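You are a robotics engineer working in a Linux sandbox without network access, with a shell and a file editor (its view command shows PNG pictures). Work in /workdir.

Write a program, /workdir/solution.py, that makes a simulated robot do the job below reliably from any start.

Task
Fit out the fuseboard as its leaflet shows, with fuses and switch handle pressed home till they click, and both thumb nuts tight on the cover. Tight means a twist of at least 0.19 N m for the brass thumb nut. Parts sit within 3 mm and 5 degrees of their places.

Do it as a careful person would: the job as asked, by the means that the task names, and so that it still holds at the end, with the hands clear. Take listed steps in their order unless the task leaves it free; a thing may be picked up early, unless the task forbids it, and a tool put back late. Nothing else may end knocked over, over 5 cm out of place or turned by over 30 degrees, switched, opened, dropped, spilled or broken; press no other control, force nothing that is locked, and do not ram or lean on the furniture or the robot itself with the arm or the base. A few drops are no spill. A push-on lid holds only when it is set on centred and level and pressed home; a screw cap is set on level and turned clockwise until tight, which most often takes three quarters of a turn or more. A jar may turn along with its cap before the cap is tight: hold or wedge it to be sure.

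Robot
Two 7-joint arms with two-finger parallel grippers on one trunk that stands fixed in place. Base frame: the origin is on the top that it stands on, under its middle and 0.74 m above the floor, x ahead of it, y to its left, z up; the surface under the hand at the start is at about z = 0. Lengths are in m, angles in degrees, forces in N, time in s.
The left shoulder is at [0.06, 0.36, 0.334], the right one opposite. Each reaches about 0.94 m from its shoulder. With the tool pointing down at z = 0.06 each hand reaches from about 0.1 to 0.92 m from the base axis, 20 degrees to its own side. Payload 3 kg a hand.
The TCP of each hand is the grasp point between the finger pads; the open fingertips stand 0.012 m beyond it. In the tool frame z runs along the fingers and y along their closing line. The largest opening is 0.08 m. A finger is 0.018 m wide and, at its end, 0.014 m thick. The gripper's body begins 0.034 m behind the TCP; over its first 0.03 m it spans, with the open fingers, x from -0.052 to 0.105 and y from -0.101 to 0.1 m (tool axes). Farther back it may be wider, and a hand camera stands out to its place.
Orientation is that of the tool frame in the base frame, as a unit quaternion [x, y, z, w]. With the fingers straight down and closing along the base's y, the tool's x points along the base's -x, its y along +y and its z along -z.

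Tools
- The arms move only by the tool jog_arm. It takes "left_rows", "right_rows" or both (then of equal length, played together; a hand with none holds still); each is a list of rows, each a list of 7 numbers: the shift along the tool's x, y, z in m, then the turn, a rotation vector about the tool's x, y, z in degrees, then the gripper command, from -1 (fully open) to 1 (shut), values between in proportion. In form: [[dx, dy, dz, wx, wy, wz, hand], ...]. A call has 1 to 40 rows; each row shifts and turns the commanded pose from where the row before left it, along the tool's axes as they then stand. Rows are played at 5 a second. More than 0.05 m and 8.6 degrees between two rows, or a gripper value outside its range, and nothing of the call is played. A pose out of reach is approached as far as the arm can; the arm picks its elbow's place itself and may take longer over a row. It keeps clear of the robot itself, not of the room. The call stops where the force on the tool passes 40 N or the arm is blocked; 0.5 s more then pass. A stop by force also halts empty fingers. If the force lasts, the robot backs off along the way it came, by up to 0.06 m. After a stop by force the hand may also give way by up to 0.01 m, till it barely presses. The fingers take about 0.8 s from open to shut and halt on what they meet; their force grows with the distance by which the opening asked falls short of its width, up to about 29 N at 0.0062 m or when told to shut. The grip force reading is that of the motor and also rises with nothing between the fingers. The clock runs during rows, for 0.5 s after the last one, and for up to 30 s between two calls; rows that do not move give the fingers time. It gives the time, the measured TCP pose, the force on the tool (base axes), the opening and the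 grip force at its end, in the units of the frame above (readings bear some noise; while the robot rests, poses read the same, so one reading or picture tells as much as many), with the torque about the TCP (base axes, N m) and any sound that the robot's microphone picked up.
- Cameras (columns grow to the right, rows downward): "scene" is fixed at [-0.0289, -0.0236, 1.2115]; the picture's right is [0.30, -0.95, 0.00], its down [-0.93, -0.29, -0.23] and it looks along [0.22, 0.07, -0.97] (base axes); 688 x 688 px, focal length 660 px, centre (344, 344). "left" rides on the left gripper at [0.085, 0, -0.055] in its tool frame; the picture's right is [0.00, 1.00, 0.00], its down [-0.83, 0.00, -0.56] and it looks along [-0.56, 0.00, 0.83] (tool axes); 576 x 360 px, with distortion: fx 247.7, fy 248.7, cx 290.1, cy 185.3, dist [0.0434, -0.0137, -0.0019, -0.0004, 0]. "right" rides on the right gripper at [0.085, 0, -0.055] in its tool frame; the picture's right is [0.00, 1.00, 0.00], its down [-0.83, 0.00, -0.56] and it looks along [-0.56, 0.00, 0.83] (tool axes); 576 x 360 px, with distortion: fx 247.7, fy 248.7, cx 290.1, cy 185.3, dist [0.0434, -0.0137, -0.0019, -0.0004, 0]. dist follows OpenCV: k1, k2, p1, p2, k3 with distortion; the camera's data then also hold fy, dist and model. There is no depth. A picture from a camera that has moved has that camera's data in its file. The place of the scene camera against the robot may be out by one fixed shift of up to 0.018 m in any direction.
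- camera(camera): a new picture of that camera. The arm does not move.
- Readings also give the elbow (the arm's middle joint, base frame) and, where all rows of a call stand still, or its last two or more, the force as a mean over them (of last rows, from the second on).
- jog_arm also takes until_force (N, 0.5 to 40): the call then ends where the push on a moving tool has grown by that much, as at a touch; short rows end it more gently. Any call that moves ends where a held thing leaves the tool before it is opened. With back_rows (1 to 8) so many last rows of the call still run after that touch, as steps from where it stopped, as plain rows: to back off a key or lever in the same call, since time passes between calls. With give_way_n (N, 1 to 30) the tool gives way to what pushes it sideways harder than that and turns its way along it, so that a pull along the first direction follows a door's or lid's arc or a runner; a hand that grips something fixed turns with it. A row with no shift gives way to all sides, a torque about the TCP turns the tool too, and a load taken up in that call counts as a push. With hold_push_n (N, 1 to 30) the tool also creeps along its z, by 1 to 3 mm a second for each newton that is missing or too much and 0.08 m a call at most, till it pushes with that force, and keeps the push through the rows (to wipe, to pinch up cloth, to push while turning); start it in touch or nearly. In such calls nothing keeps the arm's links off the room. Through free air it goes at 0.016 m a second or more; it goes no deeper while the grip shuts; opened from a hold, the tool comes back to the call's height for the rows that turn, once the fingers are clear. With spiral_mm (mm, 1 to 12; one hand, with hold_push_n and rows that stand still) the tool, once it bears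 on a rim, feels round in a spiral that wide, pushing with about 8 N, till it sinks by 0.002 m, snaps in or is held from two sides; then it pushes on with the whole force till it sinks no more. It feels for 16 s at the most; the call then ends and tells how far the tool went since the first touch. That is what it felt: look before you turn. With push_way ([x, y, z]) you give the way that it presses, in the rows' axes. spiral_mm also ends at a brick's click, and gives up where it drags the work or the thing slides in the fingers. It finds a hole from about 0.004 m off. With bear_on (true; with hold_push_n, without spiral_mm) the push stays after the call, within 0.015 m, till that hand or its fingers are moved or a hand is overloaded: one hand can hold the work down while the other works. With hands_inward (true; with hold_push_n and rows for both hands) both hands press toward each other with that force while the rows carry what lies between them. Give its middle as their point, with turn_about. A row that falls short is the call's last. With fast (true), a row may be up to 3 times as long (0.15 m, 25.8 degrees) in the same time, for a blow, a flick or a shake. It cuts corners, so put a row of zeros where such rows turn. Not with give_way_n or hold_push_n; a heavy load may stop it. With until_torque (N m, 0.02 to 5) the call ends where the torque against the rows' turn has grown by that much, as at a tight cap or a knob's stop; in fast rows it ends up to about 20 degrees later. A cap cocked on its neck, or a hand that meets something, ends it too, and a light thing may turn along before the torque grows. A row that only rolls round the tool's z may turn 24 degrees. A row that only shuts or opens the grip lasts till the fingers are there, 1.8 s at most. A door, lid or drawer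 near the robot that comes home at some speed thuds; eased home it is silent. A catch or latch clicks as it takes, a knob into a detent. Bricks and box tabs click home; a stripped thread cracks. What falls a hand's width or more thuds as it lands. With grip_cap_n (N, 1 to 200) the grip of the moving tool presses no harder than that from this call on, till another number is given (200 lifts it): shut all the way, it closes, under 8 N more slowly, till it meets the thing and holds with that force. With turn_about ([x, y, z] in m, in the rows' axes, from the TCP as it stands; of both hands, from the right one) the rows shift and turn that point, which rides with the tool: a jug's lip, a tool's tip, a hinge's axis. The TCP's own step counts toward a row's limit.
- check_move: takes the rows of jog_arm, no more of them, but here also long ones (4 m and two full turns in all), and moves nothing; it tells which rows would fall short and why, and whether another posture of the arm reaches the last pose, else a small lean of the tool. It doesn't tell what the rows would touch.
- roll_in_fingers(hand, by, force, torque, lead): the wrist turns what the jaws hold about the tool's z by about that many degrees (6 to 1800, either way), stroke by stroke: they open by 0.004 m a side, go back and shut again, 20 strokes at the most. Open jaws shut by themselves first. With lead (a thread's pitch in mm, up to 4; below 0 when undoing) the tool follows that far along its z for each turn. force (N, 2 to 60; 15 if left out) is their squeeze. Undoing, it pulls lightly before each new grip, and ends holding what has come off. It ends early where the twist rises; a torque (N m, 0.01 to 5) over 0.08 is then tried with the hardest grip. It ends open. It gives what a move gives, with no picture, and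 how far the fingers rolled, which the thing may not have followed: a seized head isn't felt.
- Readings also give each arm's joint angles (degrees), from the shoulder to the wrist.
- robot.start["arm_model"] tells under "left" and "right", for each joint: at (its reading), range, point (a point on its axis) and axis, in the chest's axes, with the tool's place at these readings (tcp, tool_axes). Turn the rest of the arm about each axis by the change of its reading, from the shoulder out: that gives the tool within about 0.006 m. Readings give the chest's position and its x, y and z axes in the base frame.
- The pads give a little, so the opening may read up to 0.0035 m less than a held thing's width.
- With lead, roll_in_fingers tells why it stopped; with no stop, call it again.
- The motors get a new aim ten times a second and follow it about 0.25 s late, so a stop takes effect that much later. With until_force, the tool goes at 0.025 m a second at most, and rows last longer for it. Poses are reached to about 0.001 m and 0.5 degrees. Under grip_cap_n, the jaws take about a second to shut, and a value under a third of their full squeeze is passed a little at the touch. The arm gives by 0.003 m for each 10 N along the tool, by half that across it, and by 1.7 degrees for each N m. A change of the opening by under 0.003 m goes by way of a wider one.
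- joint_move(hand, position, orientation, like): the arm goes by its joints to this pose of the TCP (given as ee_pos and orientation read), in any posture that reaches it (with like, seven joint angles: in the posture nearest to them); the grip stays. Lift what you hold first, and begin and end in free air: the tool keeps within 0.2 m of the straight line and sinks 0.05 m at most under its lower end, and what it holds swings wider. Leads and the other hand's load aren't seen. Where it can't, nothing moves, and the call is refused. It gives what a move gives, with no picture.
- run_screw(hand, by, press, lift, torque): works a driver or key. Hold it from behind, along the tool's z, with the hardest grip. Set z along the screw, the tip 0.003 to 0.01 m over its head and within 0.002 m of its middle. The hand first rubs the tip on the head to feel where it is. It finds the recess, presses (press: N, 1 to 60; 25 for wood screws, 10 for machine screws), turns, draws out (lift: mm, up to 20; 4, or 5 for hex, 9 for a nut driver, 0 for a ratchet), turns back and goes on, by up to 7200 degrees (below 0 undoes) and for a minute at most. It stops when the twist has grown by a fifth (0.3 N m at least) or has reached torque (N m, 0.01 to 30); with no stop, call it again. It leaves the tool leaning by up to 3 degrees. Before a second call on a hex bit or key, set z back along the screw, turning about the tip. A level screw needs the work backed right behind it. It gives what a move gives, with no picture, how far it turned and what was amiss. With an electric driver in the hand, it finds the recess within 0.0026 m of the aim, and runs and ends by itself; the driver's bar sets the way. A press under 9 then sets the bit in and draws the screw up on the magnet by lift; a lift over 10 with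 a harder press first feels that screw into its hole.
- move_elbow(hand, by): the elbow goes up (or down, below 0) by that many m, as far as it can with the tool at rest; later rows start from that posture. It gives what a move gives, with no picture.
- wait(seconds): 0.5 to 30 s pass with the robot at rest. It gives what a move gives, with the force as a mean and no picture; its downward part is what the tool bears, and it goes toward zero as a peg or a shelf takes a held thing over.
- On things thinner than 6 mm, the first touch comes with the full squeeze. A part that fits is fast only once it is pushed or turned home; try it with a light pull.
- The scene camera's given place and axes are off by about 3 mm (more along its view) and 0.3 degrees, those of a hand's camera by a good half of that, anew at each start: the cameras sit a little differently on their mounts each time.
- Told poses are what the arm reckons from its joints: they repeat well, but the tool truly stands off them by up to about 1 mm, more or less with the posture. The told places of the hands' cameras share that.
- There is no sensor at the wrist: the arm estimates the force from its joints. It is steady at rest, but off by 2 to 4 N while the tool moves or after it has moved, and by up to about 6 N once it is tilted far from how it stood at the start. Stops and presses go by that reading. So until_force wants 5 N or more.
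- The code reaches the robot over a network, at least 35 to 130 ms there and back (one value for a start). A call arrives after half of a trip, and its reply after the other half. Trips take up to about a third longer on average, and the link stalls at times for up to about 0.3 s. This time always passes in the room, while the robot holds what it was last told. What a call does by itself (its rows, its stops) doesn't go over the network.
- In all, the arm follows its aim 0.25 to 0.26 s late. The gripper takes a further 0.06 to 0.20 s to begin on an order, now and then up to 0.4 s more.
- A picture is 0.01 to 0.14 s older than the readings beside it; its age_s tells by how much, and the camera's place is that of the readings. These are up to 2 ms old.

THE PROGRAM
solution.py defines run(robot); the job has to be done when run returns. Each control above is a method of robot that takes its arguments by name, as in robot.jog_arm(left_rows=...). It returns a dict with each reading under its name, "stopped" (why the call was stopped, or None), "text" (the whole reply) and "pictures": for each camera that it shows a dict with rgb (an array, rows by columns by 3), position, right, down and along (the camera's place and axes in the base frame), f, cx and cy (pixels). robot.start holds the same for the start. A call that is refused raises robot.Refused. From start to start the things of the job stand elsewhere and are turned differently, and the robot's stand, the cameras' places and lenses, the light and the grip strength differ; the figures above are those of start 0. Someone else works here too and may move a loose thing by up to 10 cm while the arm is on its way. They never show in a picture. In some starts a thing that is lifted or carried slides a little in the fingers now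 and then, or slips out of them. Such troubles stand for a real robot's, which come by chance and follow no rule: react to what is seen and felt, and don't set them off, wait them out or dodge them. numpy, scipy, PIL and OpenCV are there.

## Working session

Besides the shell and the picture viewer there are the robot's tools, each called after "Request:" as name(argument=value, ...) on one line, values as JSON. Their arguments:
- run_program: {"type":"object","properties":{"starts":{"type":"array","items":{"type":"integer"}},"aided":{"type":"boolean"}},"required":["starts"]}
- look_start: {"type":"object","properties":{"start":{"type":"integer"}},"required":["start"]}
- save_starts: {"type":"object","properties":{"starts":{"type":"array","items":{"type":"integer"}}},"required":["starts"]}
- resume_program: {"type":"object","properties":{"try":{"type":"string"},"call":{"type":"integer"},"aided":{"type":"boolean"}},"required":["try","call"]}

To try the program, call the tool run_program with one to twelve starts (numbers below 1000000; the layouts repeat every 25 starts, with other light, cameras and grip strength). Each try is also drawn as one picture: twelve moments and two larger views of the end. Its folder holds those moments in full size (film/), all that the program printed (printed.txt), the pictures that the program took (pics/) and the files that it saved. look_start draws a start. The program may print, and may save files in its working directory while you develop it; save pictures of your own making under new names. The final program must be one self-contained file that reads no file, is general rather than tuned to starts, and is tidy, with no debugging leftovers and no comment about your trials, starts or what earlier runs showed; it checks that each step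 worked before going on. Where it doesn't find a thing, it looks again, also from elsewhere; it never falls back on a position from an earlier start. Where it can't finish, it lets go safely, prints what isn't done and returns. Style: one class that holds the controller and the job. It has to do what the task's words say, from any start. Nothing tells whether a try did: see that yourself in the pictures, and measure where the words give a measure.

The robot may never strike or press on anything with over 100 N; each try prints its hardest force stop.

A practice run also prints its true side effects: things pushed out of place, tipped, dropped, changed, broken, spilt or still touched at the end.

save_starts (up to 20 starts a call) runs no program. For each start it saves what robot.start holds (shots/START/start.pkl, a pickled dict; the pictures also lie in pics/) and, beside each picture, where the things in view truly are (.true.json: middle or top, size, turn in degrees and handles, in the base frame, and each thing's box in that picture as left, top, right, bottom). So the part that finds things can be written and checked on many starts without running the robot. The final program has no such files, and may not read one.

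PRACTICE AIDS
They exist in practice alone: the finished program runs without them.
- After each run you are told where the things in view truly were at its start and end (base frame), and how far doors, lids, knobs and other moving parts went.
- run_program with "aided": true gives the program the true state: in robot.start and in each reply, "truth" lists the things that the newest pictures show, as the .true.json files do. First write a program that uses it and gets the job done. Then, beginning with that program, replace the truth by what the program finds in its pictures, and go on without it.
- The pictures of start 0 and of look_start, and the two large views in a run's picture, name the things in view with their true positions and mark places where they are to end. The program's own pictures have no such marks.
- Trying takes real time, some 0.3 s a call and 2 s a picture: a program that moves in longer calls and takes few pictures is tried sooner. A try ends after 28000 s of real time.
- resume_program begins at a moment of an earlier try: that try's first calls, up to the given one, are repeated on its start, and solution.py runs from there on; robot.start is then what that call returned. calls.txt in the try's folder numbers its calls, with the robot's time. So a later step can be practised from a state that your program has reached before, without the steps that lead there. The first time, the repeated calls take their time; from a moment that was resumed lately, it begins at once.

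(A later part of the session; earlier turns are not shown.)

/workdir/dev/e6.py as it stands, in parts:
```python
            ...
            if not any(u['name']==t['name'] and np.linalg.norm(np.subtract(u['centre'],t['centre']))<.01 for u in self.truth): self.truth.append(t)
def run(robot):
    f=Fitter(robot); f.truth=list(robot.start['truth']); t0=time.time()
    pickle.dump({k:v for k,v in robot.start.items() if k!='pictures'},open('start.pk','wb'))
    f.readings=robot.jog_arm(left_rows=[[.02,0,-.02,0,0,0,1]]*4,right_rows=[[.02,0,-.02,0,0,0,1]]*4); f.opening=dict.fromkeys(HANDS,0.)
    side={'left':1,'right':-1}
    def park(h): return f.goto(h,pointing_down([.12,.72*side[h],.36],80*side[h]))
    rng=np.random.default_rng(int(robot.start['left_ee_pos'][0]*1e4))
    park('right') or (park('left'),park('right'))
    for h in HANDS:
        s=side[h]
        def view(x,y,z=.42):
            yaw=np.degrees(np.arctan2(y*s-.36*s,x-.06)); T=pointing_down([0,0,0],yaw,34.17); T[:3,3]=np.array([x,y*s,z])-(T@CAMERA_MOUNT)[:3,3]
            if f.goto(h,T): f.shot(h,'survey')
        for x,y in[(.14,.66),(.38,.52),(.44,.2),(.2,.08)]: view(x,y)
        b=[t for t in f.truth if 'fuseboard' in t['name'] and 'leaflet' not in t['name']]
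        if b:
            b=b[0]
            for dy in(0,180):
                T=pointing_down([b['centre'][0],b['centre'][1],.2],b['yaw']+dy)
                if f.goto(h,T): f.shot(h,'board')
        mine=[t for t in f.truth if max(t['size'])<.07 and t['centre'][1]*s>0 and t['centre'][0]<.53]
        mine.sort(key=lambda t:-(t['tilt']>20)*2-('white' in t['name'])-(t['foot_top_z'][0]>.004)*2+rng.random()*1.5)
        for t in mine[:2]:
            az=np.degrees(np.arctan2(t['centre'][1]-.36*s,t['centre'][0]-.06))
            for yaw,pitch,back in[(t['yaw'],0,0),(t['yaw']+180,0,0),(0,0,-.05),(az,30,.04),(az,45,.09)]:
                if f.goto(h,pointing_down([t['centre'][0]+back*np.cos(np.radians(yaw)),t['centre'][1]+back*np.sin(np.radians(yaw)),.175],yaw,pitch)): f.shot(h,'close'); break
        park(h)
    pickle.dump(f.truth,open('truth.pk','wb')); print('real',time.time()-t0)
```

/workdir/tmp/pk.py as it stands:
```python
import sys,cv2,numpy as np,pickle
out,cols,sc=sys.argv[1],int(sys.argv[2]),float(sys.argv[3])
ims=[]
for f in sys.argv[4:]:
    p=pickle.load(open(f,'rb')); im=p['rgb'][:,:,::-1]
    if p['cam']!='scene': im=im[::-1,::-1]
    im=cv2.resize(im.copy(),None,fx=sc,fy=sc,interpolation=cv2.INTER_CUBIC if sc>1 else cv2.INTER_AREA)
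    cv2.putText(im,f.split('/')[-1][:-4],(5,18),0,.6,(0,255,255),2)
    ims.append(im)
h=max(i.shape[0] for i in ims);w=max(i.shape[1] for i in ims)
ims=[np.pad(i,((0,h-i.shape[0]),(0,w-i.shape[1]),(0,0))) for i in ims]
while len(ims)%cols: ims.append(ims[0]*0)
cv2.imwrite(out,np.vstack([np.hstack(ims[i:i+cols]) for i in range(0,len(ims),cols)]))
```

Request:
run_program(starts=[0,1,2,4,5,6], aided=true)

```text
start 0: the program ran to its end; ended at 68 s after 40 calls; force stops 0; side effects: none; picture: runs/010_start0/film.png
truly, at the start (base frame, m): spare fuseboard middle [0.244, 0.091, 0.06], turned -121.0 degrees; red fuse shield middle [0.526, -0.385, 0.008], turned 70.0 degrees; blue fuse shield middle [0.308, -0.398, 0.008], turned 110.0 degrees; white fuse shield middle [0.144, -0.173, 0.008], turned 178.0 degrees; green fuse shield middle [0.336, -0.235, 0.008], turned -9.0 degrees; white fuse shield middle [0.452, 0.01, 0.008], turned 103.0 degrees; yellow fuse shield middle [0.496, -0.249, 0.008], turned -133.0 degrees; clear fuse cover middle [0.478, 0.371, 0.033], turned -103.0 degrees; red fuse carrier middle [0.213, 0.387, 0.02], turned 80.0 degrees; blue fuse carrier middle [0.552, 0.168, 0.02], turned -173.0 degrees; green fuse carrier middle [0.369, 0.379, 0.02], turned 172.0 degrees; white fuse carrier middle [0.285, 0.618, 0.02], turned -136.0 degrees; yellow fuse carrier middle [0.439, 0.189, 0.02], turned -150.0 degrees; main switch handle middle [0.222, -0.221, 0.012], turned 142.0 degrees; brass thumb nut middle [0.554, -0.02, 0.007], turned 96.0 degrees; brass thumb nut middle [0.438, -0.131, 0.007], turned -111.0 degrees
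truly, at the end (base frame, m): spare fuseboard middle [0.244, 0.091, 0.06], turned -121.0 degrees; red fuse shield middle [0.526, -0.385, 0.008], turned 70.0 degrees; blue fuse shield middle [0.308, -0.398, 0.008], turned 110.0 degrees; white fuse shield middle [0.144, -0.173, 0.008], turned 178.0 degrees; green fuse shield middle [0.336, -0.235, 0.008], turned -9.0 degrees; white fuse shield middle [0.452, 0.01, 0.008], turned 103.0 degrees; yellow fuse shield middle [0.496, -0.249, 0.008], turned -133.0 degrees; clear fuse cover middle [0.478, 0.371, 0.033], turned -103.0 degrees; red fuse carrier middle [0.213, 0.387, 0.02], turned 80.0 degrees; blue fuse carrier middle [0.552, 0.168, 0.02], turned -173.0 degrees; green fuse carrier middle [0.369, 0.379, 0.02], turned 172.0 degrees; yellow fuse carrier middle [0.439, 0.189, 0.02], turned -150.0 degrees; main switch handle middle [0.222, -0.221, 0.012], turned 142.0 degrees; brass thumb nut middle [0.554, -0.02, 0.007], turned 96.0 degrees; brass thumb nut middle [0.438, -0.131, 0.007], turned -111.0 degrees; white pizza box lid flap middle [0.29, -0.852, 0.002], turned to 0.0 degrees (shut 90.0, open 0.0)
truly, parts that move: white pizza box lid flap turns from 90 (shut) to 0 (open) degrees: 0 at the start, 0 to 0 on the way, 0 at the end
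3.   6.  -0. 110.   0.  98.  -0.] dq 3.0 dev 0.04 sink 0.000 sim 2.4 real 2.5 None
left 0 [0.218 0.045 0.327] [ 64. -11.  -0. 130.  -0.  95.   0.] dq 2.0 dev 0.03 sink 0.000 sim 2.0 real 1.8 None
left 0 [0.244 0.091 0.2  ] [ 55. -27.   0. 168.   0.  39. -65.] dq 0.0 dev 0.01 sink 0.000 sim 2.4 real 2.2 None
left 0 [0.244 0.091 0.2  ] [ 19. -34.  43. 166.  32.  45.  92.] dq 1.0 dev 0.01 sink 0.000 sim 4.5 real 4.0 None
no posture left [0.207 0.604 0.175]
no posture left [0.207 0.604 0.175]
no posture left [0.157 0.604 0.175]
left 0 [0.228 0.638 0.175] [-58.  -5.  -1. 148.  -0.  67.   0.] dq 2.0 dev 0.16 sink 0.000 sim 3.1 real 3.1 None
left 1 [0.368 0.086 0.361] [  42.  -25.    0.  140.    0.   65. -196.] dq 0.0 dev 0.15 sink 0.000 sim 5.4 real 4.8 None
left 1 [0.452 0.01  0.175] [ -20.   21.   61.  131.  -27.   42. -196.] dq 0.0 dev 0.03 sink 0.002 sim 2.5 real 3.3 None
left 1 [0.368 0.086 0.361] [  42.  -25.    0.  140.    0.   65. -196.] dq 0.0 dev 0.03 sink 0.002 sim 2.7 real 2.5 None
left 1 [0.426 0.489 0.361] [-20. -30.   1. 144.   0.  66. -99.] dq 1.0 dev 0.20 sink 0.000 sim 3.0 real 3.4 None
left 1 [0.12 0.72 0.36] [-82. -34.   1. 147.   1.  67.  -1.] dq 2.0 dev 0.20 sink 0.000 sim 3.1 real 2.6 None
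right 0 [ 0.15  -0.698  0.327] [-75. -12.   0. 130.   0.  95.  -0.] dq 1.0 dev 0.00 sink 0.000 sim 1.4 real 2.1 None
right 0 [ 0.415 -0.538  0.327] [-27.  -4.   0. 121.   0.  96.  -0.] dq 2.0 dev 0.03 sink 0.000 sim 2.4 real 1.9 None
right 0 [ 0.476 -0.185  0.327] [ 22.   6.   0. 110.  -0.  98.   0.] dq 5.0 dev 0.04 sink 0.000 sim 2.2 real 2.0 None
right 0 [ 0.218 -0.045  0.327] [ 63. -11.   0. 130.   0.  95.  -0.] dq 2.0 dev 0.03 sink 0.000 sim 2.1 real 1.8 None
right 0 [0.244 0.091 0.2  ] [  68.    1.    0.  139.   -0.   40. -171.] dq 2.0 dev 0.01 sink 0.000 sim 4.9 real 4.0 None
right 0 [0.244 0.091 0.2  ] [ 68.   1.   0. 139.  -0.  40.   9.] dq 4.0 dev 0.00 sink 0.000 sim 5.1 real 3.2 None
no posture right [ 0.144 -0.173  0.175]
no posture right [ 0.144 -0.173  0.175]
no posture right [ 0.094 -0.173  0.175]
right 0 [ 0.16  -0.137  0.175] [ 64. -18.   2. 162.   1.  66.  -0.] dq 3.0 dev 0.00 sink 0.000 sim 1.6 real 1.4 None
no posture right [ 0.526 -0.385  0.175]
no posture right [ 0.526 -0.385  0.175]
right 0 [ 0.476 -0.385  0.175] [ -3.  -6.  -0. 153.  -0.  33.  -3.] dq 2.0 dev 0.07 sink 0.005 sim 2.7 real 2.7 None
right 0 [ 0.12 -0.72  0.36] [-82. -34.   1. 147.   1.  67.  -1.] dq 2.0 dev 0.10 sink 0.000 sim 3.0 real 2.8 None
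real 87.20384788513184

start 1: the program ran to its end; ended at 60 s after 36 calls; force stops 0; side effects: none; picture: runs/010_start1/film.png
truly, at the start (base frame, m): spare fuseboard middle [0.285, 0.0, 0.06], turned -90.0 degrees; red fuse shield middle [0.364, -0.428, 0.008], turned 132.0 degrees; white fuse shield middle [0.536, -0.351, 0.008], turned -178.0 degrees; green fuse shield middle [0.278, -0.329, 0.008], turned -156.0 degrees; white fuse shield middle [0.501, -0.084, 0.008], turned -58.0 degrees; yellow fuse shield middle [0.45, -0.157, 0.008], turned 155.0 degrees; clear fuse cover middle [0.449, 0.097, 0.033], turned -111.0 degrees; blue fuse carrier middle [0.483, 0.291, 0.02], turned -56.0 degrees; green fuse carrier middle [0.427, 0.478, 0.02], turned 79.0 degrees; white fuse carrier middle [0.361, 0.38, 0.02], turned -159.0 degrees; main switch handle middle [0.485, -0.221, 0.012], turned -166.0 degrees; brass thumb nut middle [0.276, -0.425, 0.007], turned 99.0 degrees; brass thumb nut middle [0.217, -0.241, 0.007], turned 166.0 degrees; fuseboard leaflet middle [0.644, 0.0, 0.133], turned -90.0 degrees
truly, at the end (base frame, m): spare fuseboard middle [0.285, 0.0, 0.06], turned -90.0 degrees; red fuse shield middle [0.364, -0.428, 0.008], turned 132.0 degrees; blue fuse shield middle [0.136, -0.019, 0.008], turned 96.0 degrees; white fuse shield middle [0.536, -0.351, 0.008], turned -178.0 degrees; green fuse shield middle [0.278, -0.329, 0.008], turned -156.0 degrees; white fuse shield middle [0.501, -0.084, 0.008], turned -58.0 degrees; yellow fuse shield middle [0.45, -0.157, 0.008], turned 155.0 degrees; clear fuse cover middle [0.449, 0.097, 0.033], turned -111.0 degrees; red fuse carrier middle [0.15, 0.123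, 0.02], turned 0.0 degrees; blue fuse carrier middle [0.483, 0.291, 0.02], turned -56.0 degrees; white fuse carrier middle [0.086, 0.119, 0.02], turned -91.0 degrees; green fuse carrier middle [0.427, 0.478, 0.02], turned 79.0 degrees; white fuse carrier middle [0.361, 0.38, 0.02], turned -159.0 degrees; yellow fuse carrier middle [0.179, 0.257, 0.011], turned -25.0 degrees; main switch handle middle [0.485, -0.221, 0.012], turned -166.0 degrees; brass thumb nut middle [0.276, -0.425, 0.007], turned 99.0 degrees
 [-82. -34.   1. 147.   1.  67.  -1.] dq 2.0 dev 0.11 sink 0.000 sim 3.2 real 3.0 None
left 0 [0.15  0.698 0.327] [-75. -12.   0. 130.   0.  95.  -0.] dq 0.0 dev 0.13 sink 0.000 sim 3.0 real 3.0 None
left 0 [0.415 0.538 0.327] [-27.  -4.   0. 121.   0.  96.  -0.] dq 1.0 dev 0.03 sink 0.000 sim 2.2 real 2.0 None
left 0 [0.476 0.185 0.327] [ 22.   6.   0. 110.  -0.  98.   0.] dq 2.0 dev 0.04 sink 0.000 sim 2.4 real 2.2 None
left 0 [0.218 0.045 0.327] [ 63. -11.   0. 130.   0.  95.  -0.] dq 3.0 dev 0.03 sink 0.000 sim 1.9 real 1.4 None
left 0 [0.285 0.    0.2  ] [ 53.  -9.   5. 150.   1.  38. -33.] dq 1.0 dev 0.01 sink 0.000 sim 2.2 real 1.7 None
left 0 [0.285 0.    0.2  ] [ 120.  -18.  -64.  149.  -25.   41. -194.] dq 2.0 dev 0.01 sink 0.000 sim 4.6 real 3.6 None
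no posture left [0.179 0.257 0.175]
no posture left [0.179 0.257 0.175]
no posture left [0.129 0.257 0.175]
left 0 [0.209 0.231 0.175] [  2. -36.  45. 169.  23.  72. -20.] dq 2.0 dev 0.04 sink 0.000 sim 5.0 real 4.5 None
left 0 [0.361 0.38  0.175] [  39.  -39.  -54.  170.  -45.   45. -132.] dq 1.0 dev 0.05 sink 0.000 sim 3.5 real 3.1 None
left 0 [0.12 0.72 0.36] [-82. -34.   1. 147.   1.  67.  -1.] dq 2.0 dev 0.08 sink 0.000 sim 4.2 real 3.1 None
right 0 [ 0.15  -0.698  0.327] [-75. -12.   0. 130.   0.  95.  -0.] dq 1.0 dev 0.00 sink 0.000 sim 1.4 real 1.9 None
right 0 [ 0.415 -0.538  0.327] [-27.  -4.   0. 121.   0.  96.  -0.] dq 6.0 dev 0.03 sink 0.000 sim 2.4 real 2.1 None
right 0 [ 0.476 -0.185  0.327] [ 22.   6.   0. 110.  -0.  98.   0.] dq 2.0 dev 0.04 sink 0.000 sim 2.2 real 2.0 None
right 0 [ 0.218 -0.045  0.327] [ 63. -11.   0. 130.   0.  95.  -0.] dq 2.0 dev 0.03 sink 0.000 sim 2.0 real 1.7 None
right 0 [0.285 0.    0.2  ] [ 120.  -18.  -64.  149.  -25.   41. -194.] dq 2.0 dev 0.03 sink 0.000 sim 5.4 real 4.6 None
right 0 [ 0.285 -0.     0.2  ] [ 53.  -9.   5. 150.   1.  38. -33.] dq 1.0 dev 0.02 sink 0.000 sim 4.6 real 4.0 None
no posture right [ 0.501 -0.084  0.175]
no posture right [ 0.501 -0.084  0.175]
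right 0 [ 0.451 -0.084  0.175] [ 35.   3.   0. 141.  -0.  36.  35.] dq 3.0 dev 0.01 sink 0.000 sim 2.5 real 2.3 None
no posture right [ 0.217 -0.241  0.175]
no posture right [ 0.217 -0.241  0.175]
no posture right [ 0.167 -0.241  0.175]
right 0 [ 0.249 -0.217  0.175] [ 36. -20.   2. 164.   1.  66.  -0.] dq 1.0 dev 0.00 sink 0.001 sim 1.7 real 1.4 None
right 0 [ 0.12 -0.72  0.36] [-82. -34.   1. 147.   1.  67.  -1.] dq 2.0 dev 0.16 sink 0.000 sim 4.0 real 3.6 None
real 77.17262768745422

start 2: the program ran to its end; ended at 61 s after 38 calls; force stops 0; side effects: none; picture: runs/010_start2/film.png
truly, at the start (base frame, m): spare fuseboard middle [0.335, -0.2, 0.06], turned -90.0 degrees; red fuse shield middle [0.485, -0.464, 0.008], turned 8.0 degrees; blue fuse shield middle [0.347, -0.431, 0.008], turned 91.0 degrees; white fuse shield middle [0.236, -0.602, 0.008], turned -77.0 degrees; green fuse shield middle [0.226, -0.499, 0.008], turned 49.0 degrees; white fuse shield middle [0.48, -0.322, 0.008], turned 44.0 degrees; yellow fuse shield middle [0.523, -0.583, 0.008], turned 38.0 degrees; clear fuse cover middle [0.401, 0.14, 0.033], turned -90.0 degrees; red fuse carrier middle [0.278, 0.314, 0.02], turned -27.0 degrees; blue fuse carrier middle [0.198, -0.039, 0.02], turned -133.0 degrees; white fuse carrier middle [0.466, -0.159, 0.02], turned 89.0 degrees; green fuse carrier middle [0.508, 0.055, 0.02], turned 27.0 degrees; white fuse carrier middle [0.207, 0.079, 0.02], turned -161.0 degrees; yellow fuse carrier middle [0.346, 0.109, 0.022], turned 111.0 degrees; main switch handle middle [0.356, -0.548, 0.012], turned -129.0 degrees; brass thumb nut middle [0.431, -0.451, 0.007], turned -36.0 degrees
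truly, at the end (base frame, m): spare fuseboard middle [0.335, -0.2, 0.06], turned -90.0 degrees; red fuse shield middle [0.485, -0.464, 0.008], turned 8.0 degrees; blue fuse shield middle [0.347, -0.431, 0.008], turned 91.0 degrees; white fuse shield middle [0.236, -0.602, 0.008], turned -77.0 degrees; green fuse shield middle [0.226, -0.499, 0.008], turned 49.0 degrees; white fuse shield middle [0.48, -0.322, 0.008], turned 44.0 degrees; yellow fuse shield middle [0.523, -0.583, 0.008], turned 38.0 degrees; clear fuse cover middle [0.401, 0.14, 0.033], turned -90.0 degrees; red fuse carrier middle [0.278, 0.314, 0.02], turned -27.0 degrees; blue fuse carrier middle [0.198, -0.039, 0.02], turned -133.0 degrees; white fuse carrier middle [0.466, -0.159, 0.02], turned 89.0 degrees; green fuse carrier middle [0.508, 0.055, 0.02], turned 27.0 degrees; white fuse carrier middle [0.207, 0.079, 0.02], turned -161.0 degrees; yellow fuse carrier middle [0.346, 0.109, 0.022], turned 111.0 degrees; main switch handle middle [0.356, -0.548, 0.012], turned -129.0 degrees; brass thumb nut middle [0.431, -0.451, 0.007], turned -36.0 degrees
right 0 [ 0.12 -0.72  0.36] [-82. -34.   1. 147.   1.  67.  -1.] dq 2.0 dev 0.05 sink 0.000 sim 2.5 real 2.9 None
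left 0 [0.497 0.483 0.373] [-19.  -7.   3. 118.   0.  86.  22.] dq 2.0 dev 0.24 sink 0.000 sim 2.4 real 2.3 None
left 0 [0.15  0.698 0.327] [-75. -12.  -0. 130.  -0.  95.   0.] dq 0.0 dev 0.24 sink 0.000 sim 2.4 real 3.3 None
left 0 [0.415 0.538 0.327] [-26.  -4.  -0. 121.  -0.  96.   0.] dq 3.0 dev 0.03 sink 0.000 sim 3.0 real 2.6 None
left 0 [0.476 0.185 0.327] [ 23.   6.  -0. 110.   0.  98.  -0.] dq 8.0 dev 0.04 sink 0.000 sim 2.3 real 2.2 None
left 0 [0.218 0.045 0.327] [ 64. -11.  -0. 130.  -0.  95.   0.] dq 2.0 dev 0.03 sink 0.000 sim 2.1 real 1.8 None
left 0 [ 0.335 -0.2    0.2  ] [ 63.  21.   1. 110.  -0.  49. -26.] dq 4.0 dev 0.00 sink 0.000 sim 2.0 real 1.8 None
left 0 [ 0.335 -0.2    0.2  ] [  31.   26.   35.  109.  -19.   51. -194.] dq 1.0 dev 0.01 sink 0.009 sim 4.7 real 4.3 None
left 0 [0.346 0.109 0.175] [  81.  -16.  -44.  159.  -19.   35. -194.] dq 2.0 dev 0.06 sink 0.000 sim 3.8 real 3.6 None
left 0 [0.207 0.079 0.175] [100. -31. -46. 168. -35.  40. -74.] dq 3.0 dev 0.01 sink 0.000 sim 3.6 real 3.1 None
left 0 [0.406 0.442 0.27 ] [  8. -32. -21. 158. -16.  53. -38.] dq 1.0 dev 0.25 sink 0.000 sim 3.3 real 2.9 None
left 0 [0.12 0.72 0.36] [-82. -34.   1. 147.   1.  67.  -1.] dq 2.0 dev 0.25 sink 0.000 sim 3.2 real 3.5 None
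right 0 [ 0.15  -0.698  0.327] [-75. -12.   0. 130.   0.  95.  -0.] dq 1.0 dev 0.00 sink 0.000 sim 1.4 real 1.3 None
right 0 [ 0.415 -0.538  0.327] [-27.  -4.   0. 121.   0.  96.  -0.] dq 6.0 dev 0.03 sink 0.000 sim 2.2 real 1.9 None
right 0 [ 0.476 -0.185  0.327] [ 22.   6.   0. 110.  -0.  98.   0.] dq 7.0 dev 0.04 sink 0.000 sim 2.2 real 2.0 None
right 0 [ 0.218 -0.045  0.327] [ 63. -11.   0. 130.   0.  95.  -0.] dq 1.0 dev 0.03 sink 0.000 sim 1.9 real 1.8 None
right 0 [ 0.335 -0.2    0.2  ] [-16. -42.  54. 166.  44.  51.  89.] dq 0.0 dev 0.02 sink 0.000 sim 3.0 real 2.6 None
right 0 [ 0.335 -0.2    0.2  ] [ -3. -34.  40. 167.  31.  45. -82.] dq 0.0 dev 0.00 sink 0.000 sim 4.9 real 3.7 None
right 0 [ 0.466 -0.159  0.175] [ 27.  -1.  -1. 146.  -0.  35. -63.] dq 5.0 dev 0.03 sink 0.000 sim 1.9 real 1.8 None
right 0 [ 0.236 -0.602  0.175] [-95. -38.  52. 171.  44.  45.  -7.] dq 3.0 dev 0.10 sink 0.000 sim 4.4 real 3.0 None
right 0 [ 0.12 -0.72  0.36] [-82. -34.   1. 147.   1.  67.  -1.] dq 2.0 dev 0.05 sink 0.000 sim 2.5 real 2.2 None
real 80.07473731040955

start 4: the program ran to its end; ended at 70 s after 40 calls; force stops 0; side effects: none; picture: runs/010_start4/film.png
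truly, at the start (base frame, m): spare fuseboard middle [0.288, -0.015, 0.06], turned -88.0 degrees; red fuse shield middle [0.478, -0.291, 0.008], turned -2.0 degrees; blue fuse shield middle [0.13, -0.107, 0.008], turned -57.0 degrees; white fuse shield middle [0.064, -0.198, 0.008], turned 176.0 degrees; green fuse shield middle [0.199, -0.277, 0.008], turned 74.0 degrees; white fuse shield middle [0.352, -0.3, 0.008], turned -1.0 degrees; yellow fuse shield middle [0.466, -0.026, 0.008], turned 109.0 degrees; clear fuse cover middle [0.512, 0.308, 0.033], turned -167.0 degrees; red fuse carrier middle [0.511, 0.431, 0.02], turned -23.0 degrees; blue fuse carrier middle [0.417, 0.085, 0.02], turned -25.0 degrees; white fuse carrier middle [0.347, 0.375, 0.02], turned -12.0 degrees; white fuse carrier middle [0.474, 0.194, 0.02], turned 68.0 degrees; yellow fuse carrier middle [0.32, 0.208, 0.02], turned 74.0 degrees; main switch handle middle [0.505, -0.374, 0.012], turned -5.0 degrees; brass thumb nut middle [0.353, -0.408, 0.007], turned -74.0 degrees; brass thumb nut middle [0.404, 0.007, 0.007], turned -134.0 degrees
truly, at the end (base frame, m): spare fuseboard middle [0.288, -0.015, 0.06], turned -88.0 degrees; red fuse shield middle [0.478, -0.291, 0.008], turned -2.0 degrees; blue fuse shield middle [0.13, -0.107, 0.008], turned -57.0 degrees; white fuse shield middle [0.064, -0.198, 0.008], turned 176.0 degrees; green fuse shield middle [0.199, -0.277, 0.008], turned 74.0 degrees; white fuse shield middle [0.352, -0.3, 0.008], turned -1.0 degrees; yellow fuse shield middle [0.466, -0.026, 0.008], turned 109.0 degrees; clear fuse cover middle [0.512, 0.308, 0.033], turned -167.0 degrees; red fuse carrier middle [0.511, 0.431, 0.02], turned -23.0 degrees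; blue fuse carrier middle [0.417, 0.085, 0.02], turned -25.0 degrees; white fuse carrier middle [0.347, 0.375, 0.02], turned -12.0 degrees; white fuse carrier middle [0.474, 0.194, 0.02], turned 68.0 degrees; yellow fuse carrier middle [0.32, 0.208, 0.02], turned 74.0 degrees; main switch handle middle [0.505, -0.374, 0.012], turned -5.0 degrees; brass thumb nut middle [0.353, -0.408, 0.007], turned -74.0 degrees; brass thumb nut middle [0.404, 0.007, 0.007], turned -134.0 degrees
t 0 [0.218 0.045 0.327] [ 64. -11.  -0. 130.  -0.  95.   0.] dq 2.0 dev 0.03 sink 0.000 sim 2.2 real 1.8 None
left 0 [ 0.288 -0.015  0.2  ] [ 58.  -6.   0. 148.   0.  38. -29.] dq 2.0 dev 0.00 sink 0.000 sim 2.2 real 2.0 None
left 0 [ 0.288 -0.015  0.2  ] [ 131.  -20.  -74.  147.  -28.   43. -189.] dq 1.0 dev 0.03 sink 0.000 sim 4.6 real 4.4 None
no posture left [0.086 0.488 0.175]
no posture left [0.086 0.488 0.175]
no posture left [0.036 0.488 0.175]
no posture left [0.0939624  0.52719949 0.175     ]
left 0 [0.391 0.43  0.191] [ 28. -15. -39. 152. -14.  60. -94.] dq 1.0 dev 0.24 sink 0.000 sim 3.8 real 3.6 None
left 0 [0.104 0.576 0.175] [-73. -10.  -6. 157.  -1.  78.   1.] dq 2.0 dev 0.24 sink 0.000 sim 3.6 real 3.4 None
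left 1 [0.442 0.207 0.361] [ 22. -25.   0. 140.   0.  65.  90.] dq 0.0 dev 0.14 sink 0.000 sim 3.5 real 2.9 None
left 1 [0.474 0.194 0.175] [ 22.  -2.  -1. 147.  -0.  34.  90.] dq 2.0 dev 0.01 sink 0.000 sim 1.5 real 1.4 None
left 1 [0.442 0.207 0.361] [ 22. -25.   0. 140.   0.  65.  90.] dq 0.0 dev 0.01 sink 0.000 sim 1.6 real 1.3 None
left 1 [0.12 0.72 0.36] [-82. -34.   1. 147.   1.  67.  -1.] dq 2.0 dev 0.15 sink 0.000 sim 3.7 real 3.3 None
right 0 [ 0.15  -0.698  0.327] [-75. -12.   0. 130.   0.  95.  -0.] dq 0.0 dev 0.00 sink 0.000 sim 1.5 real 2.0 None
right 0 [ 0.415 -0.538  0.327] [-26.  -4.  -0. 121.  -0.  96.   0.] dq 4.0 dev 0.03 sink 0.000 sim 2.4 real 2.0 None
right 0 [ 0.476 -0.185  0.327] [ 23.   6.  -0. 110.   0.  98.  -0.] dq 6.0 dev 0.04 sink 0.000 sim 2.4 real 1.9 None
right 0 [ 0.218 -0.045  0.327] [ 64. -11.  -0. 130.  -0.  95.  -0.] dq 2.0 dev 0.03 sink 0.000 sim 2.0 real 1.9 None
right 0 [ 0.288 -0.015  0.2  ] [ 111.  -18.  -57.  152.  -23.   41. -199.] dq 3.0 dev 0.03 sink 0.000 sim 5.6 real 4.0 None
right 0 [ 0.288 -0.015  0.2  ] [ 57. -10.  -0. 152.  -0.  38. -35.] dq 1.0 dev 0.01 sink 0.000 sim 4.7 real 3.3 None
right 0 [ 0.352 -0.3    0.175] [-30. -39.  53. 171.  45.  46. -19.] dq 2.0 dev 0.04 sink 0.000 sim 3.3 real 3.0 None
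no posture right [ 0.064 -0.198  0.175]
no posture right [ 0.064 -0.198  0.175]
no posture right [ 0.014 -0.198  0.175]
right 0 [ 0.065 -0.158  0.175] [ 49. -35.  45. 169.  22.  72. -20.] dq 1.0 dev 0.06 sink 0.007 sim 3.1 real 2.5 None
right 0 [ 0.354 -0.326  0.264] [-16. -35.  23. 158.  11.  69. -10.] dq 0.0 dev 0.28 sink 0.000 sim 2.7 real 2.2 None
right 0 [ 0.12 -0.72  0.36] [-82. -34.   1. 147.   1.  67.  -1.] dq 2.0 dev 0.28 sink 0.000 sim 2.6 real 3.0 None
real 87.22755289077759

start 5: the program ran to its end; ended at 61 s after 37 calls; force stops 0; side effects: none; picture: runs/010_start5/film.png
truly, at the start (base frame, m): spare fuseboard middle [0.34, 0.115, 0.06], turned -90.0 degrees; red fuse shield middle [0.54, -0.304, 0.008], turned 103.0 degrees; blue fuse shield middle [0.498, -0.02, 0.008], turned 31.0 degrees; white fuse shield middle [0.49, -0.137, 0.008], turned -38.0 degrees; green fuse shield middle [0.229, -0.274, 0.008], turned -110.0 degrees; white fuse shield middle [0.557, -0.053, 0.008], turned -179.0 degrees; yellow fuse shield middle [0.205, 0.092, 0.008], turned 171.0 degrees; clear fuse cover middle [0.4, 0.44, 0.033], turned -90.0 degrees; red fuse carrier middle [0.189, 0.526, 0.02], turned -91.0 degrees; blue fuse carrier middle [0.255, 0.359, 0.011], turned -124.0 degrees; white fuse carrier middle [0.239, 0.478, 0.02], turned -78.0 degrees; green fuse carrier middle [0.549, 0.351, 0.02], turned 11.0 degrees; white fuse carrier middle [0.163, 0.581, 0.02], turned -53.0 degrees; yellow fuse carrier middle [0.513, 0.144, 0.02], turned 91.0 degrees; main switch handle middle [0.462, 0.079, 0.012], turned -20.0 degrees; brass thumb nut middle [0.176, -0.167, 0.007], turned 60.0 degrees
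truly, at the end (base frame, m): spare fuseboard middle [0.34, 0.115, 0.06], turned -90.0 degrees; red fuse shield middle [0.54, -0.304, 0.008], turned 103.0 degrees; blue fuse shield middle [0.498, -0.02, 0.008], turned 31.0 degrees; white fuse shield middle [0.49, -0.137, 0.008], turned -38.0 degrees; green fuse shield middle [0.229, -0.274, 0.008], turned -110.0 degrees; white fuse shield middle [0.557, -0.053, 0.008], turned -179.0 degrees; clear fuse cover middle [0.4, 0.44, 0.033], turned -90.0 degrees; red fuse carrier middle [0.189, 0.526, 0.02], turned -91.0 degrees; blue fuse carrier middle [0.255, 0.359, 0.011], turned -124.0 degrees; white fuse carrier middle [0.239, 0.478, 0.02], turned -78.0 degrees; white fuse carrier middle [0.163, 0.581, 0.02], turned -53.0 degrees; yellow fuse carrier middle [0.513, 0.144, 0.02], turned 91.0 degrees; main switch handle middle [0.462, 0.079, 0.012], turned -20.0 degrees; brass thumb nut middle [0.176, -0.167, 0.007], turned 60.0 degrees; brass thumb nut middle [0.216, -0.094, 0.007], turned -170.0 degrees; white pizza box lid flap middle [0.29, -0.852, 0.002], turned to 0.0 degrees (shut 90.0, open 0.0)
truly, parts that move: white pizza box lid flap turns from 90 (shut) to 0 (open) degrees: 0 at the start, 0 to 0 on the way, 0 at the end
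   1. 147.   1.  67.  -1.] dq 2.0 dev 0.27 sink 0.000 sim 2.4 real 2.4 None
left 0 [0.15  0.698 0.327] [-75. -12.  -0. 130.  -0.  95.   0.] dq 1.0 dev 0.05 sink 0.000 sim 2.6 real 3.5 None
left 0 [0.415 0.538 0.327] [-27.  -4.   0. 121.   0.  96.  -0.] dq 3.0 dev 0.03 sink 0.000 sim 2.9 real 2.3 None
left 0 [0.476 0.185 0.327] [ 22.   6.   0. 110.  -0.  98.   0.] dq 3.0 dev 0.04 sink 0.000 sim 2.4 real 2.2 None
left 0 [0.218 0.045 0.327] [ 63. -11.   0. 130.   0.  95.  -0.] dq 2.0 dev 0.03 sink 0.000 sim 2.8 real 2.2 None
left 0 [0.34  0.115 0.2  ] [ 39. -17.   3. 160.   1.  38. -50.] dq 0.0 dev 0.02 sink 0.000 sim 2.2 real 1.6 None
left 0 [0.34  0.115 0.2  ] [ -7. -27.  53. 158.  32.  43. 108.] dq 1.0 dev 0.02 sink 0.000 sim 4.6 real 3.8 None
no posture left [0.255 0.359 0.175]
no posture left [0.255 0.359 0.175]
no posture left [0.205 0.359 0.175]
left 0 [0.295 0.359 0.175] [ -1. -20.   2. 164.   1.  66.  -1.] dq 1.0 dev 0.03 sink 0.000 sim 3.4 real 2.8 None
no posture left [0.163 0.581 0.175]
no posture left [0.163 0.581 0.175]
no posture left [0.113 0.581 0.175]
left 0 [0.18  0.617 0.175] [-61. -11.  -4. 155.  -1.  66.   1.] dq 2.0 dev 0.04 sink 0.000 sim 2.6 real 2.2 None
left 0 [0.12 0.72 0.36] [-82. -34.   1. 147.   1.  67.  -1.] dq 2.0 dev 0.02 sink 0.000 sim 1.5 real 1.3 None
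right 0 [ 0.15  -0.698  0.327] [-75. -12.   0. 130.   0.  95.  -0.] dq 1.0 dev 0.00 sink 0.000 sim 2.2 real 1.5 None
right 0 [ 0.415 -0.538  0.327] [-26.  -4.  -0. 122.  -0.  96.   0.] dq 3.0 dev 0.03 sink 0.000 sim 2.3 real 1.6 None
right 0 [ 0.476 -0.185  0.327] [ 23.   6.  -0. 110.   0.  98.  -0.] dq 6.0 dev 0.04 sink 0.000 sim 2.3 real 1.4 None
right 0 [ 0.218 -0.045  0.327] [ 64. -11.  -0. 130.  -0.  95.   0.] dq 1.0 dev 0.03 sink 0.000 sim 2.0 real 1.4 None
right 0 [0.34  0.115 0.2  ] [  14.   15.   46.  126.  -16.   45. -200.] dq 1.0 dev 0.02 sink 0.000 sim 5.5 real 4.6 None
right 0 [0.34  0.115 0.2  ] [ 60.  11.  -1. 126.   0.  43. -31.] dq 3.0 dev 0.01 sink 0.013 sim 4.8 real 3.9 None
right 0 [ 0.49  -0.137  0.175] [ 27.   4.   0. 140.  -0.  36.  65.] dq 2.0 dev 0.02 sink 0.000 sim 3.1 real 2.7 None
no posture right [ 0.229 -0.274  0.175]
no posture right [ 0.229 -0.274  0.175]
no posture right [ 0.179 -0.274  0.175]
right 0 [ 0.265 -0.256  0.175] [ 29. -21.  -2. 165.  -1.  66.   1.] dq 0.0 dev 0.00 sink 0.000 sim 2.4 real 2.1 None
right 0 [ 0.12 -0.72  0.36] [-82. -34.   1. 147.   1.  67.  -1.] dq 2.0 dev 0.14 sink 0.000 sim 3.9 real 3.4 None
real 74.83250522613525

start 6: the program ran to its end; ended at 69 s after 39 calls; force stops 0; side effects: none; picture: runs/010_start6/film.png
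truly, at the start (base frame, m): spare fuseboard middle [0.353, 0.2, 0.06], turned 1.0 degrees; red fuse shield middle [0.274, -0.237, 0.008], turned 68.0 degrees; blue fuse shield middle [0.439, -0.276, 0.008], turned 150.0 degrees; white fuse shield middle [0.604, -0.119, 0.008], turned 162.0 degrees; green fuse shield middle [0.292, -0.06, 0.008], turned -24.0 degrees; white fuse shield middle [0.194, -0.133, 0.008], turned 39.0 degrees; yellow fuse shield middle [0.418, -0.007, 0.008], turned -150.0 degrees; clear fuse cover middle [0.478, 0.592, 0.033], turned -71.0 degrees; red fuse carrier middle [0.304, 0.334, 0.02], turned -155.0 degrees; blue fuse carrier middle [0.453, 0.362, 0.02], turned -165.0 degrees; white fuse carrier middle [0.169, 0.683, 0.02], turned -145.0 degrees; green fuse carrier middle [0.193, 0.405, 0.028], turned 97.0 degrees; white fuse carrier middle [0.46, 0.426, 0.02], turned 72.0 degrees; yellow fuse carrier middle [0.324, 0.696, 0.02], turned 156.0 degrees; brass thumb nut middle [0.466, -0.1, 0.007], turned -66.0 degrees; brass thumb nut middle [0.492, 0.012, 0.007], turned 17.0 degrees
truly, at the end (base frame, m): spare fuseboard middle [0.353, 0.2, 0.06], turned 1.0 degrees; red fuse shield middle [0.274, -0.237, 0.008], turned 68.0 degrees; blue fuse shield middle [0.439, -0.276, 0.008], turned 150.0 degrees; white fuse shield middle [0.604, -0.119, 0.008], turned 162.0 degrees; green fuse shield middle [0.292, -0.06, 0.008], turned -24.0 degrees; white fuse shield middle [0.194, -0.133, 0.008], turned 39.0 degrees; yellow fuse shield middle [0.418, -0.007, 0.008], turned -150.0 degrees; clear fuse cover middle [0.478, 0.592, 0.033], turned -71.0 degrees; red fuse carrier middle [0.304, 0.334, 0.02], turned -155.0 degrees;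 blue fuse carrier middle [0.453, 0.362, 0.02], turned -165.0 degrees; white fuse carrier middle [0.169, 0.683, 0.02], turned -145.0 degrees; green fuse carrier middle [0.193, 0.405, 0.028], turned 97.0 degrees; white fuse carrier middle [0.46, 0.426, 0.02], turned 72.0 degrees; yellow fuse carrier middle [0.324, 0.696, 0.02], turned 156.0 degrees; brass thumb nut middle [0.466, -0.1, 0.007], turned -66.0 degrees; brass thumb nut middle [0.492, 0.012, 0.007], turned 17.0 degrees
dq 1.0 dev 0.05 sink 0.000 sim 2.6 real 3.5 None
left 0 [0.415 0.538 0.327] [-27.  -4.   0. 121.   0.  96.  -0.] dq 3.0 dev 0.03 sink 0.000 sim 2.4 real 2.2 None
left 0 [0.476 0.185 0.327] [ 22.   6.   0. 110.  -0.  98.   0.] dq 6.0 dev 0.04 sink 0.000 sim 2.3 real 2.7 None
left 0 [0.218 0.045 0.327] [ 63. -11.   0. 130.   0.  95.  -0.] dq 2.0 dev 0.03 sink 0.000 sim 2.0 real 1.7 None
left 0 [0.353 0.2   0.2  ] [ 28. -25.   0. 166.   0.  39.  29.] dq 0.0 dev 0.03 sink 0.000 sim 2.2 real 2.0 None
left 0 [0.353 0.2   0.2  ] [  28.  -25.    0.  166.    0.   39. -151.] dq 1.0 dev 0.00 sink 0.000 sim 5.1 real 4.6 None
no posture left [0.193 0.405 0.175]
no posture left [0.193 0.405 0.175]
no posture left [0.143 0.405 0.175]
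left 0 [0.231 0.418 0.175] [-61. -45.  52. 172.  29.  77. -26.] dq 5.0 dev 0.04 sink 0.000 sim 3.8 real 3.7 None
left 0 [0.169 0.683 0.175] [ -34.  -24.  -43.  165.  -28.   37. -197.] dq 0.0 dev 0.07 sink 0.000 sim 4.8 real 4.4 None
left 0 [0.12 0.72 0.36] [-82. -34.   1. 147.   1.  67.  -1.] dq 3.0 dev 0.02 sink 0.000 sim 5.5 real 4.6 None
right 0 [ 0.15  -0.698  0.327] [-75. -12.   0. 130.   0.  95.  -0.] dq 1.0 dev 0.00 sink 0.000 sim 2.2 real 2.6 None
right 0 [ 0.415 -0.538  0.327] [-27.  -4.   0. 121.   0.  96.  -0.] dq 6.0 dev 0.03 sink 0.000 sim 3.0 real 2.9 None
right 0 [ 0.476 -0.185  0.327] [ 22.   6.   0. 110.  -0.  98.   0.] dq 8.0 dev 0.04 sink 0.000 sim 2.3 real 2.0 None
right 0 [ 0.218 -0.045  0.327] [ 63. -11.   0. 130.   0.  95.  -0.] dq 2.0 dev 0.03 sink 0.000 sim 3.0 real 2.4 None
right 0 [0.353 0.2   0.2  ] [ 61.  23.   1. 108.  -1.  50.  62.] dq 0.0 dev 0.01 sink 0.000 sim 2.4 real 2.1 None
right 0 [0.353 0.2   0.2  ] [  61.   23.    1.  108.   -1.   50. -118.] dq 4.0 dev 0.00 sink 0.000 sim 5.1 real 4.1 None
no posture right [ 0.194 -0.133  0.175]
no posture right [ 0.194 -0.133  0.175]
no posture right [ 0.144 -0.133  0.175]
right 0 [ 0.214 -0.099  0.175] [ 57.  -8.   2. 152.   0.  66.  -0.] dq 2.0 dev 0.00 sink 0.000 sim 3.6 real 3.0 None
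right 0 [ 0.466 -0.1    0.175] [ 32.   4.   0. 140.  -0.  36.  99.] dq 9.0 dev 0.02 sink 0.006 sim 3.2 real 2.7 None
right 1 [ 0.407 -0.138  0.361] [ 33. -25.   0. 140.   0.  65.  98.] dq 1.0 dev 0.01 sink 0.000 sim 1.7 real 1.6 None
right 1 [ 0.415 -0.518  0.361] [-25. -30.   1. 144.   0.  66.  48.] dq 0.0 dev 0.17 sink 0.000 sim 2.4 real 2.3 None
right 1 [ 0.12 -0.72  0.36] [-82. -34.   1. 147.   1.  67.  -1.] dq 2.0 dev 0.17 sink 0.000 sim 2.3 real 2.2 None
real 89.64349961280823
```

```bash
cd /workdir; ls runs; grep -h real runs/01*/printed.txt | grep -v sim; cat runs/010_start0/printed.txt | cut -c1-160
```

```text
003_start4
004_start4
005_start4
006_start4
007_start13
008_start4
009_start4
010_start0
010_start1
010_start2
010_start4
010_start5
010_start6
real 87.20384788513184
real 77.17262768745422
real 80.07473731040955
real 87.22755289077759
real 74.83250522613525
real 89.64349961280823
right 0 [ 0.447 -0.521  0.388] [-27. -25.   4. 136.   1.  69.  16.] dq 0.0 dev 0.20 sink 0.000 sim 2.3 real 2.4 None
right 0 [ 0.12 -0.72  0.36] [-82. -34.   1. 147.   1.  67.  -1.] dq 2.0 dev 0.20 sink 0.000 sim 2.3 real 2.5 None
left 0 [0.15  0.698 0.327] [-75. -12.  -0. 130.  -0.  95.   0.] dq 1.0 dev 0.09 sink 0.000 sim 3.0 real 3.9 None
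left 0 [0.415 0.538 0.327] [-26.  -4.  -0. 122.  -0.  96.   0.] dq 5.0 dev 0.03 sink 0.000 sim 2.2 real 2.1 None
left 0 [0.476 0.185 0.327] [ 23.   6.  -0. 110.   0.  98.  -0.] dq 3.0 dev 0.04 sink 0.000 sim 2.4 real 2.5 None
left 0 [0.218 0.045 0.327] [ 64. -11.  -0. 130.  -0.  95.   0.] dq 2.0 dev 0.03 sink 0.000 sim 2.0 real 1.8 None
left 0 [0.244 0.091 0.2  ] [ 55. -27.   0. 168.   0.  39. -65.] dq 0.0 dev 0.01 sink 0.000 sim 2.4 real 2.2 None
left 0 [0.244 0.091 0.2  ] [ 19. -34.  43. 166.  32.  45.  92.] dq 1.0 dev 0.01 sink 0.000 sim 4.5 real 4.0 None
no posture left [0.207 0.604 0.175]
no posture left [0.207 0.604 0.175]
no posture left [0.157 0.604 0.175]
left 0 [0.228 0.638 0.175] [-58.  -5.  -1. 148.  -0.  67.   0.] dq 2.0 dev 0.16 sink 0.000 sim 3.1 real 3.1 None
left 1 [0.368 0.086 0.361] [  42.  -25.    0.  140.    0.   65. -196.] dq 0.0 dev 0.15 sink 0.000 sim 5.4 real 4.8 None
left 1 [0.452 0.01  0.175] [ -20.   21.   61.  131.  -27.   42. -196.] dq 0.0 dev 0.03 sink 0.002 sim 2.5 real 3.3 None
left 1 [0.368 0.086 0.361] [  42.  -25.    0.  140.    0.   65. -196.] dq 0.0 dev 0.03 sink 0.002 sim 2.7 real 2.5 None
left 1 [0.426 0.489 0.361] [-20. -30.   1. 144.   0.  66. -99.] dq 1.0 dev 0.20 sink 0.000 sim 3.0 real 3.4 None
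left 1 [0.12 0.72 0.36] [-82. -34.   1. 147.   1.  67.  -1.] dq 2.0 dev 0.20 sink 0.000 sim 3.1 real 2.6 None
right 0 [ 0.15  -0.698  0.327] [-75. -12.   0. 130.   0.  95.  -0.] dq 1.0 dev 0.00 sink 0.000 sim 1.4 real 2.1 None
right 0 [ 0.415 -0.538  0.327] [-27.  -4.   0. 121.   0.  96.  -0.] dq 2.0 dev 0.03 sink 0.000 sim 2.4 real 1.9 None
right 0 [ 0.476 -0.185  0.327] [ 22.   6.   0. 110.  -0.  98.   0.] dq 5.0 dev 0.04 sink 0.000 sim 2.2 real 2.0 None
right 0 [ 0.218 -0.045  0.327] [ 63. -11.   0. 130.   0.  95.  -0.] dq 2.0 dev 0.03 sink 0.000 sim 2.1 real 1.8 None
right 0 [0.244 0.091 0.2  ] [  68.    1.    0.  139.   -0.   40. -171.] dq 2.0 dev 0.01 sink 0.000 sim 4.9 real 4.0 None
right 0 [0.244 0.091 0.2  ] [ 68.   1.   0. 139.  -0.  40.   9.] dq 4.0 dev 0.00 sink 0.000 sim 5.1 real 3.2 None
no posture right [ 0.144 -0.173  0.175]
no posture right [ 0.144 -0.173  0.175]
no posture right [ 0.094 -0.173  0.175]
right 0 [ 0.16  -0.137  0.175] [ 64. -18.   2. 162.   1.  66.  -0.] dq 3.0 dev 0.00 sink 0.000 sim 1.6 real 1.4 None
no posture right [ 0.526 -0.385  0.175]
no posture right [ 0.526 -0.385  0.175]
right 0 [ 0.476 -0.385  0.175] [ -3.  -6.  -0. 153.  -0.  33.  -3.] dq 2.0 dev 0.07 sink 0.005 sim 2.7 real 2.7 None
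right 0 [ 0.12 -0.72  0.36] [-82. -34.   1. 147.   1.  67.  -1.] dq 2.0 dev 0.10 sink 0.000 sim 3.0 real 2.8 None
real 87.20384788513184
```

```bash
cd /workdir; sed -i "s/^def run(robot):/def run(robot):\n    import sys; sys.stdout=open('log.txt','w',buffering=1)/" dev/e6.py; cat src/a_head.py dev/e6.py > solution.py; python3 tmp/pk.py tmp/a.png 4 0.8 runs/010_start6/*.pkl
```

```text
(no output)
```

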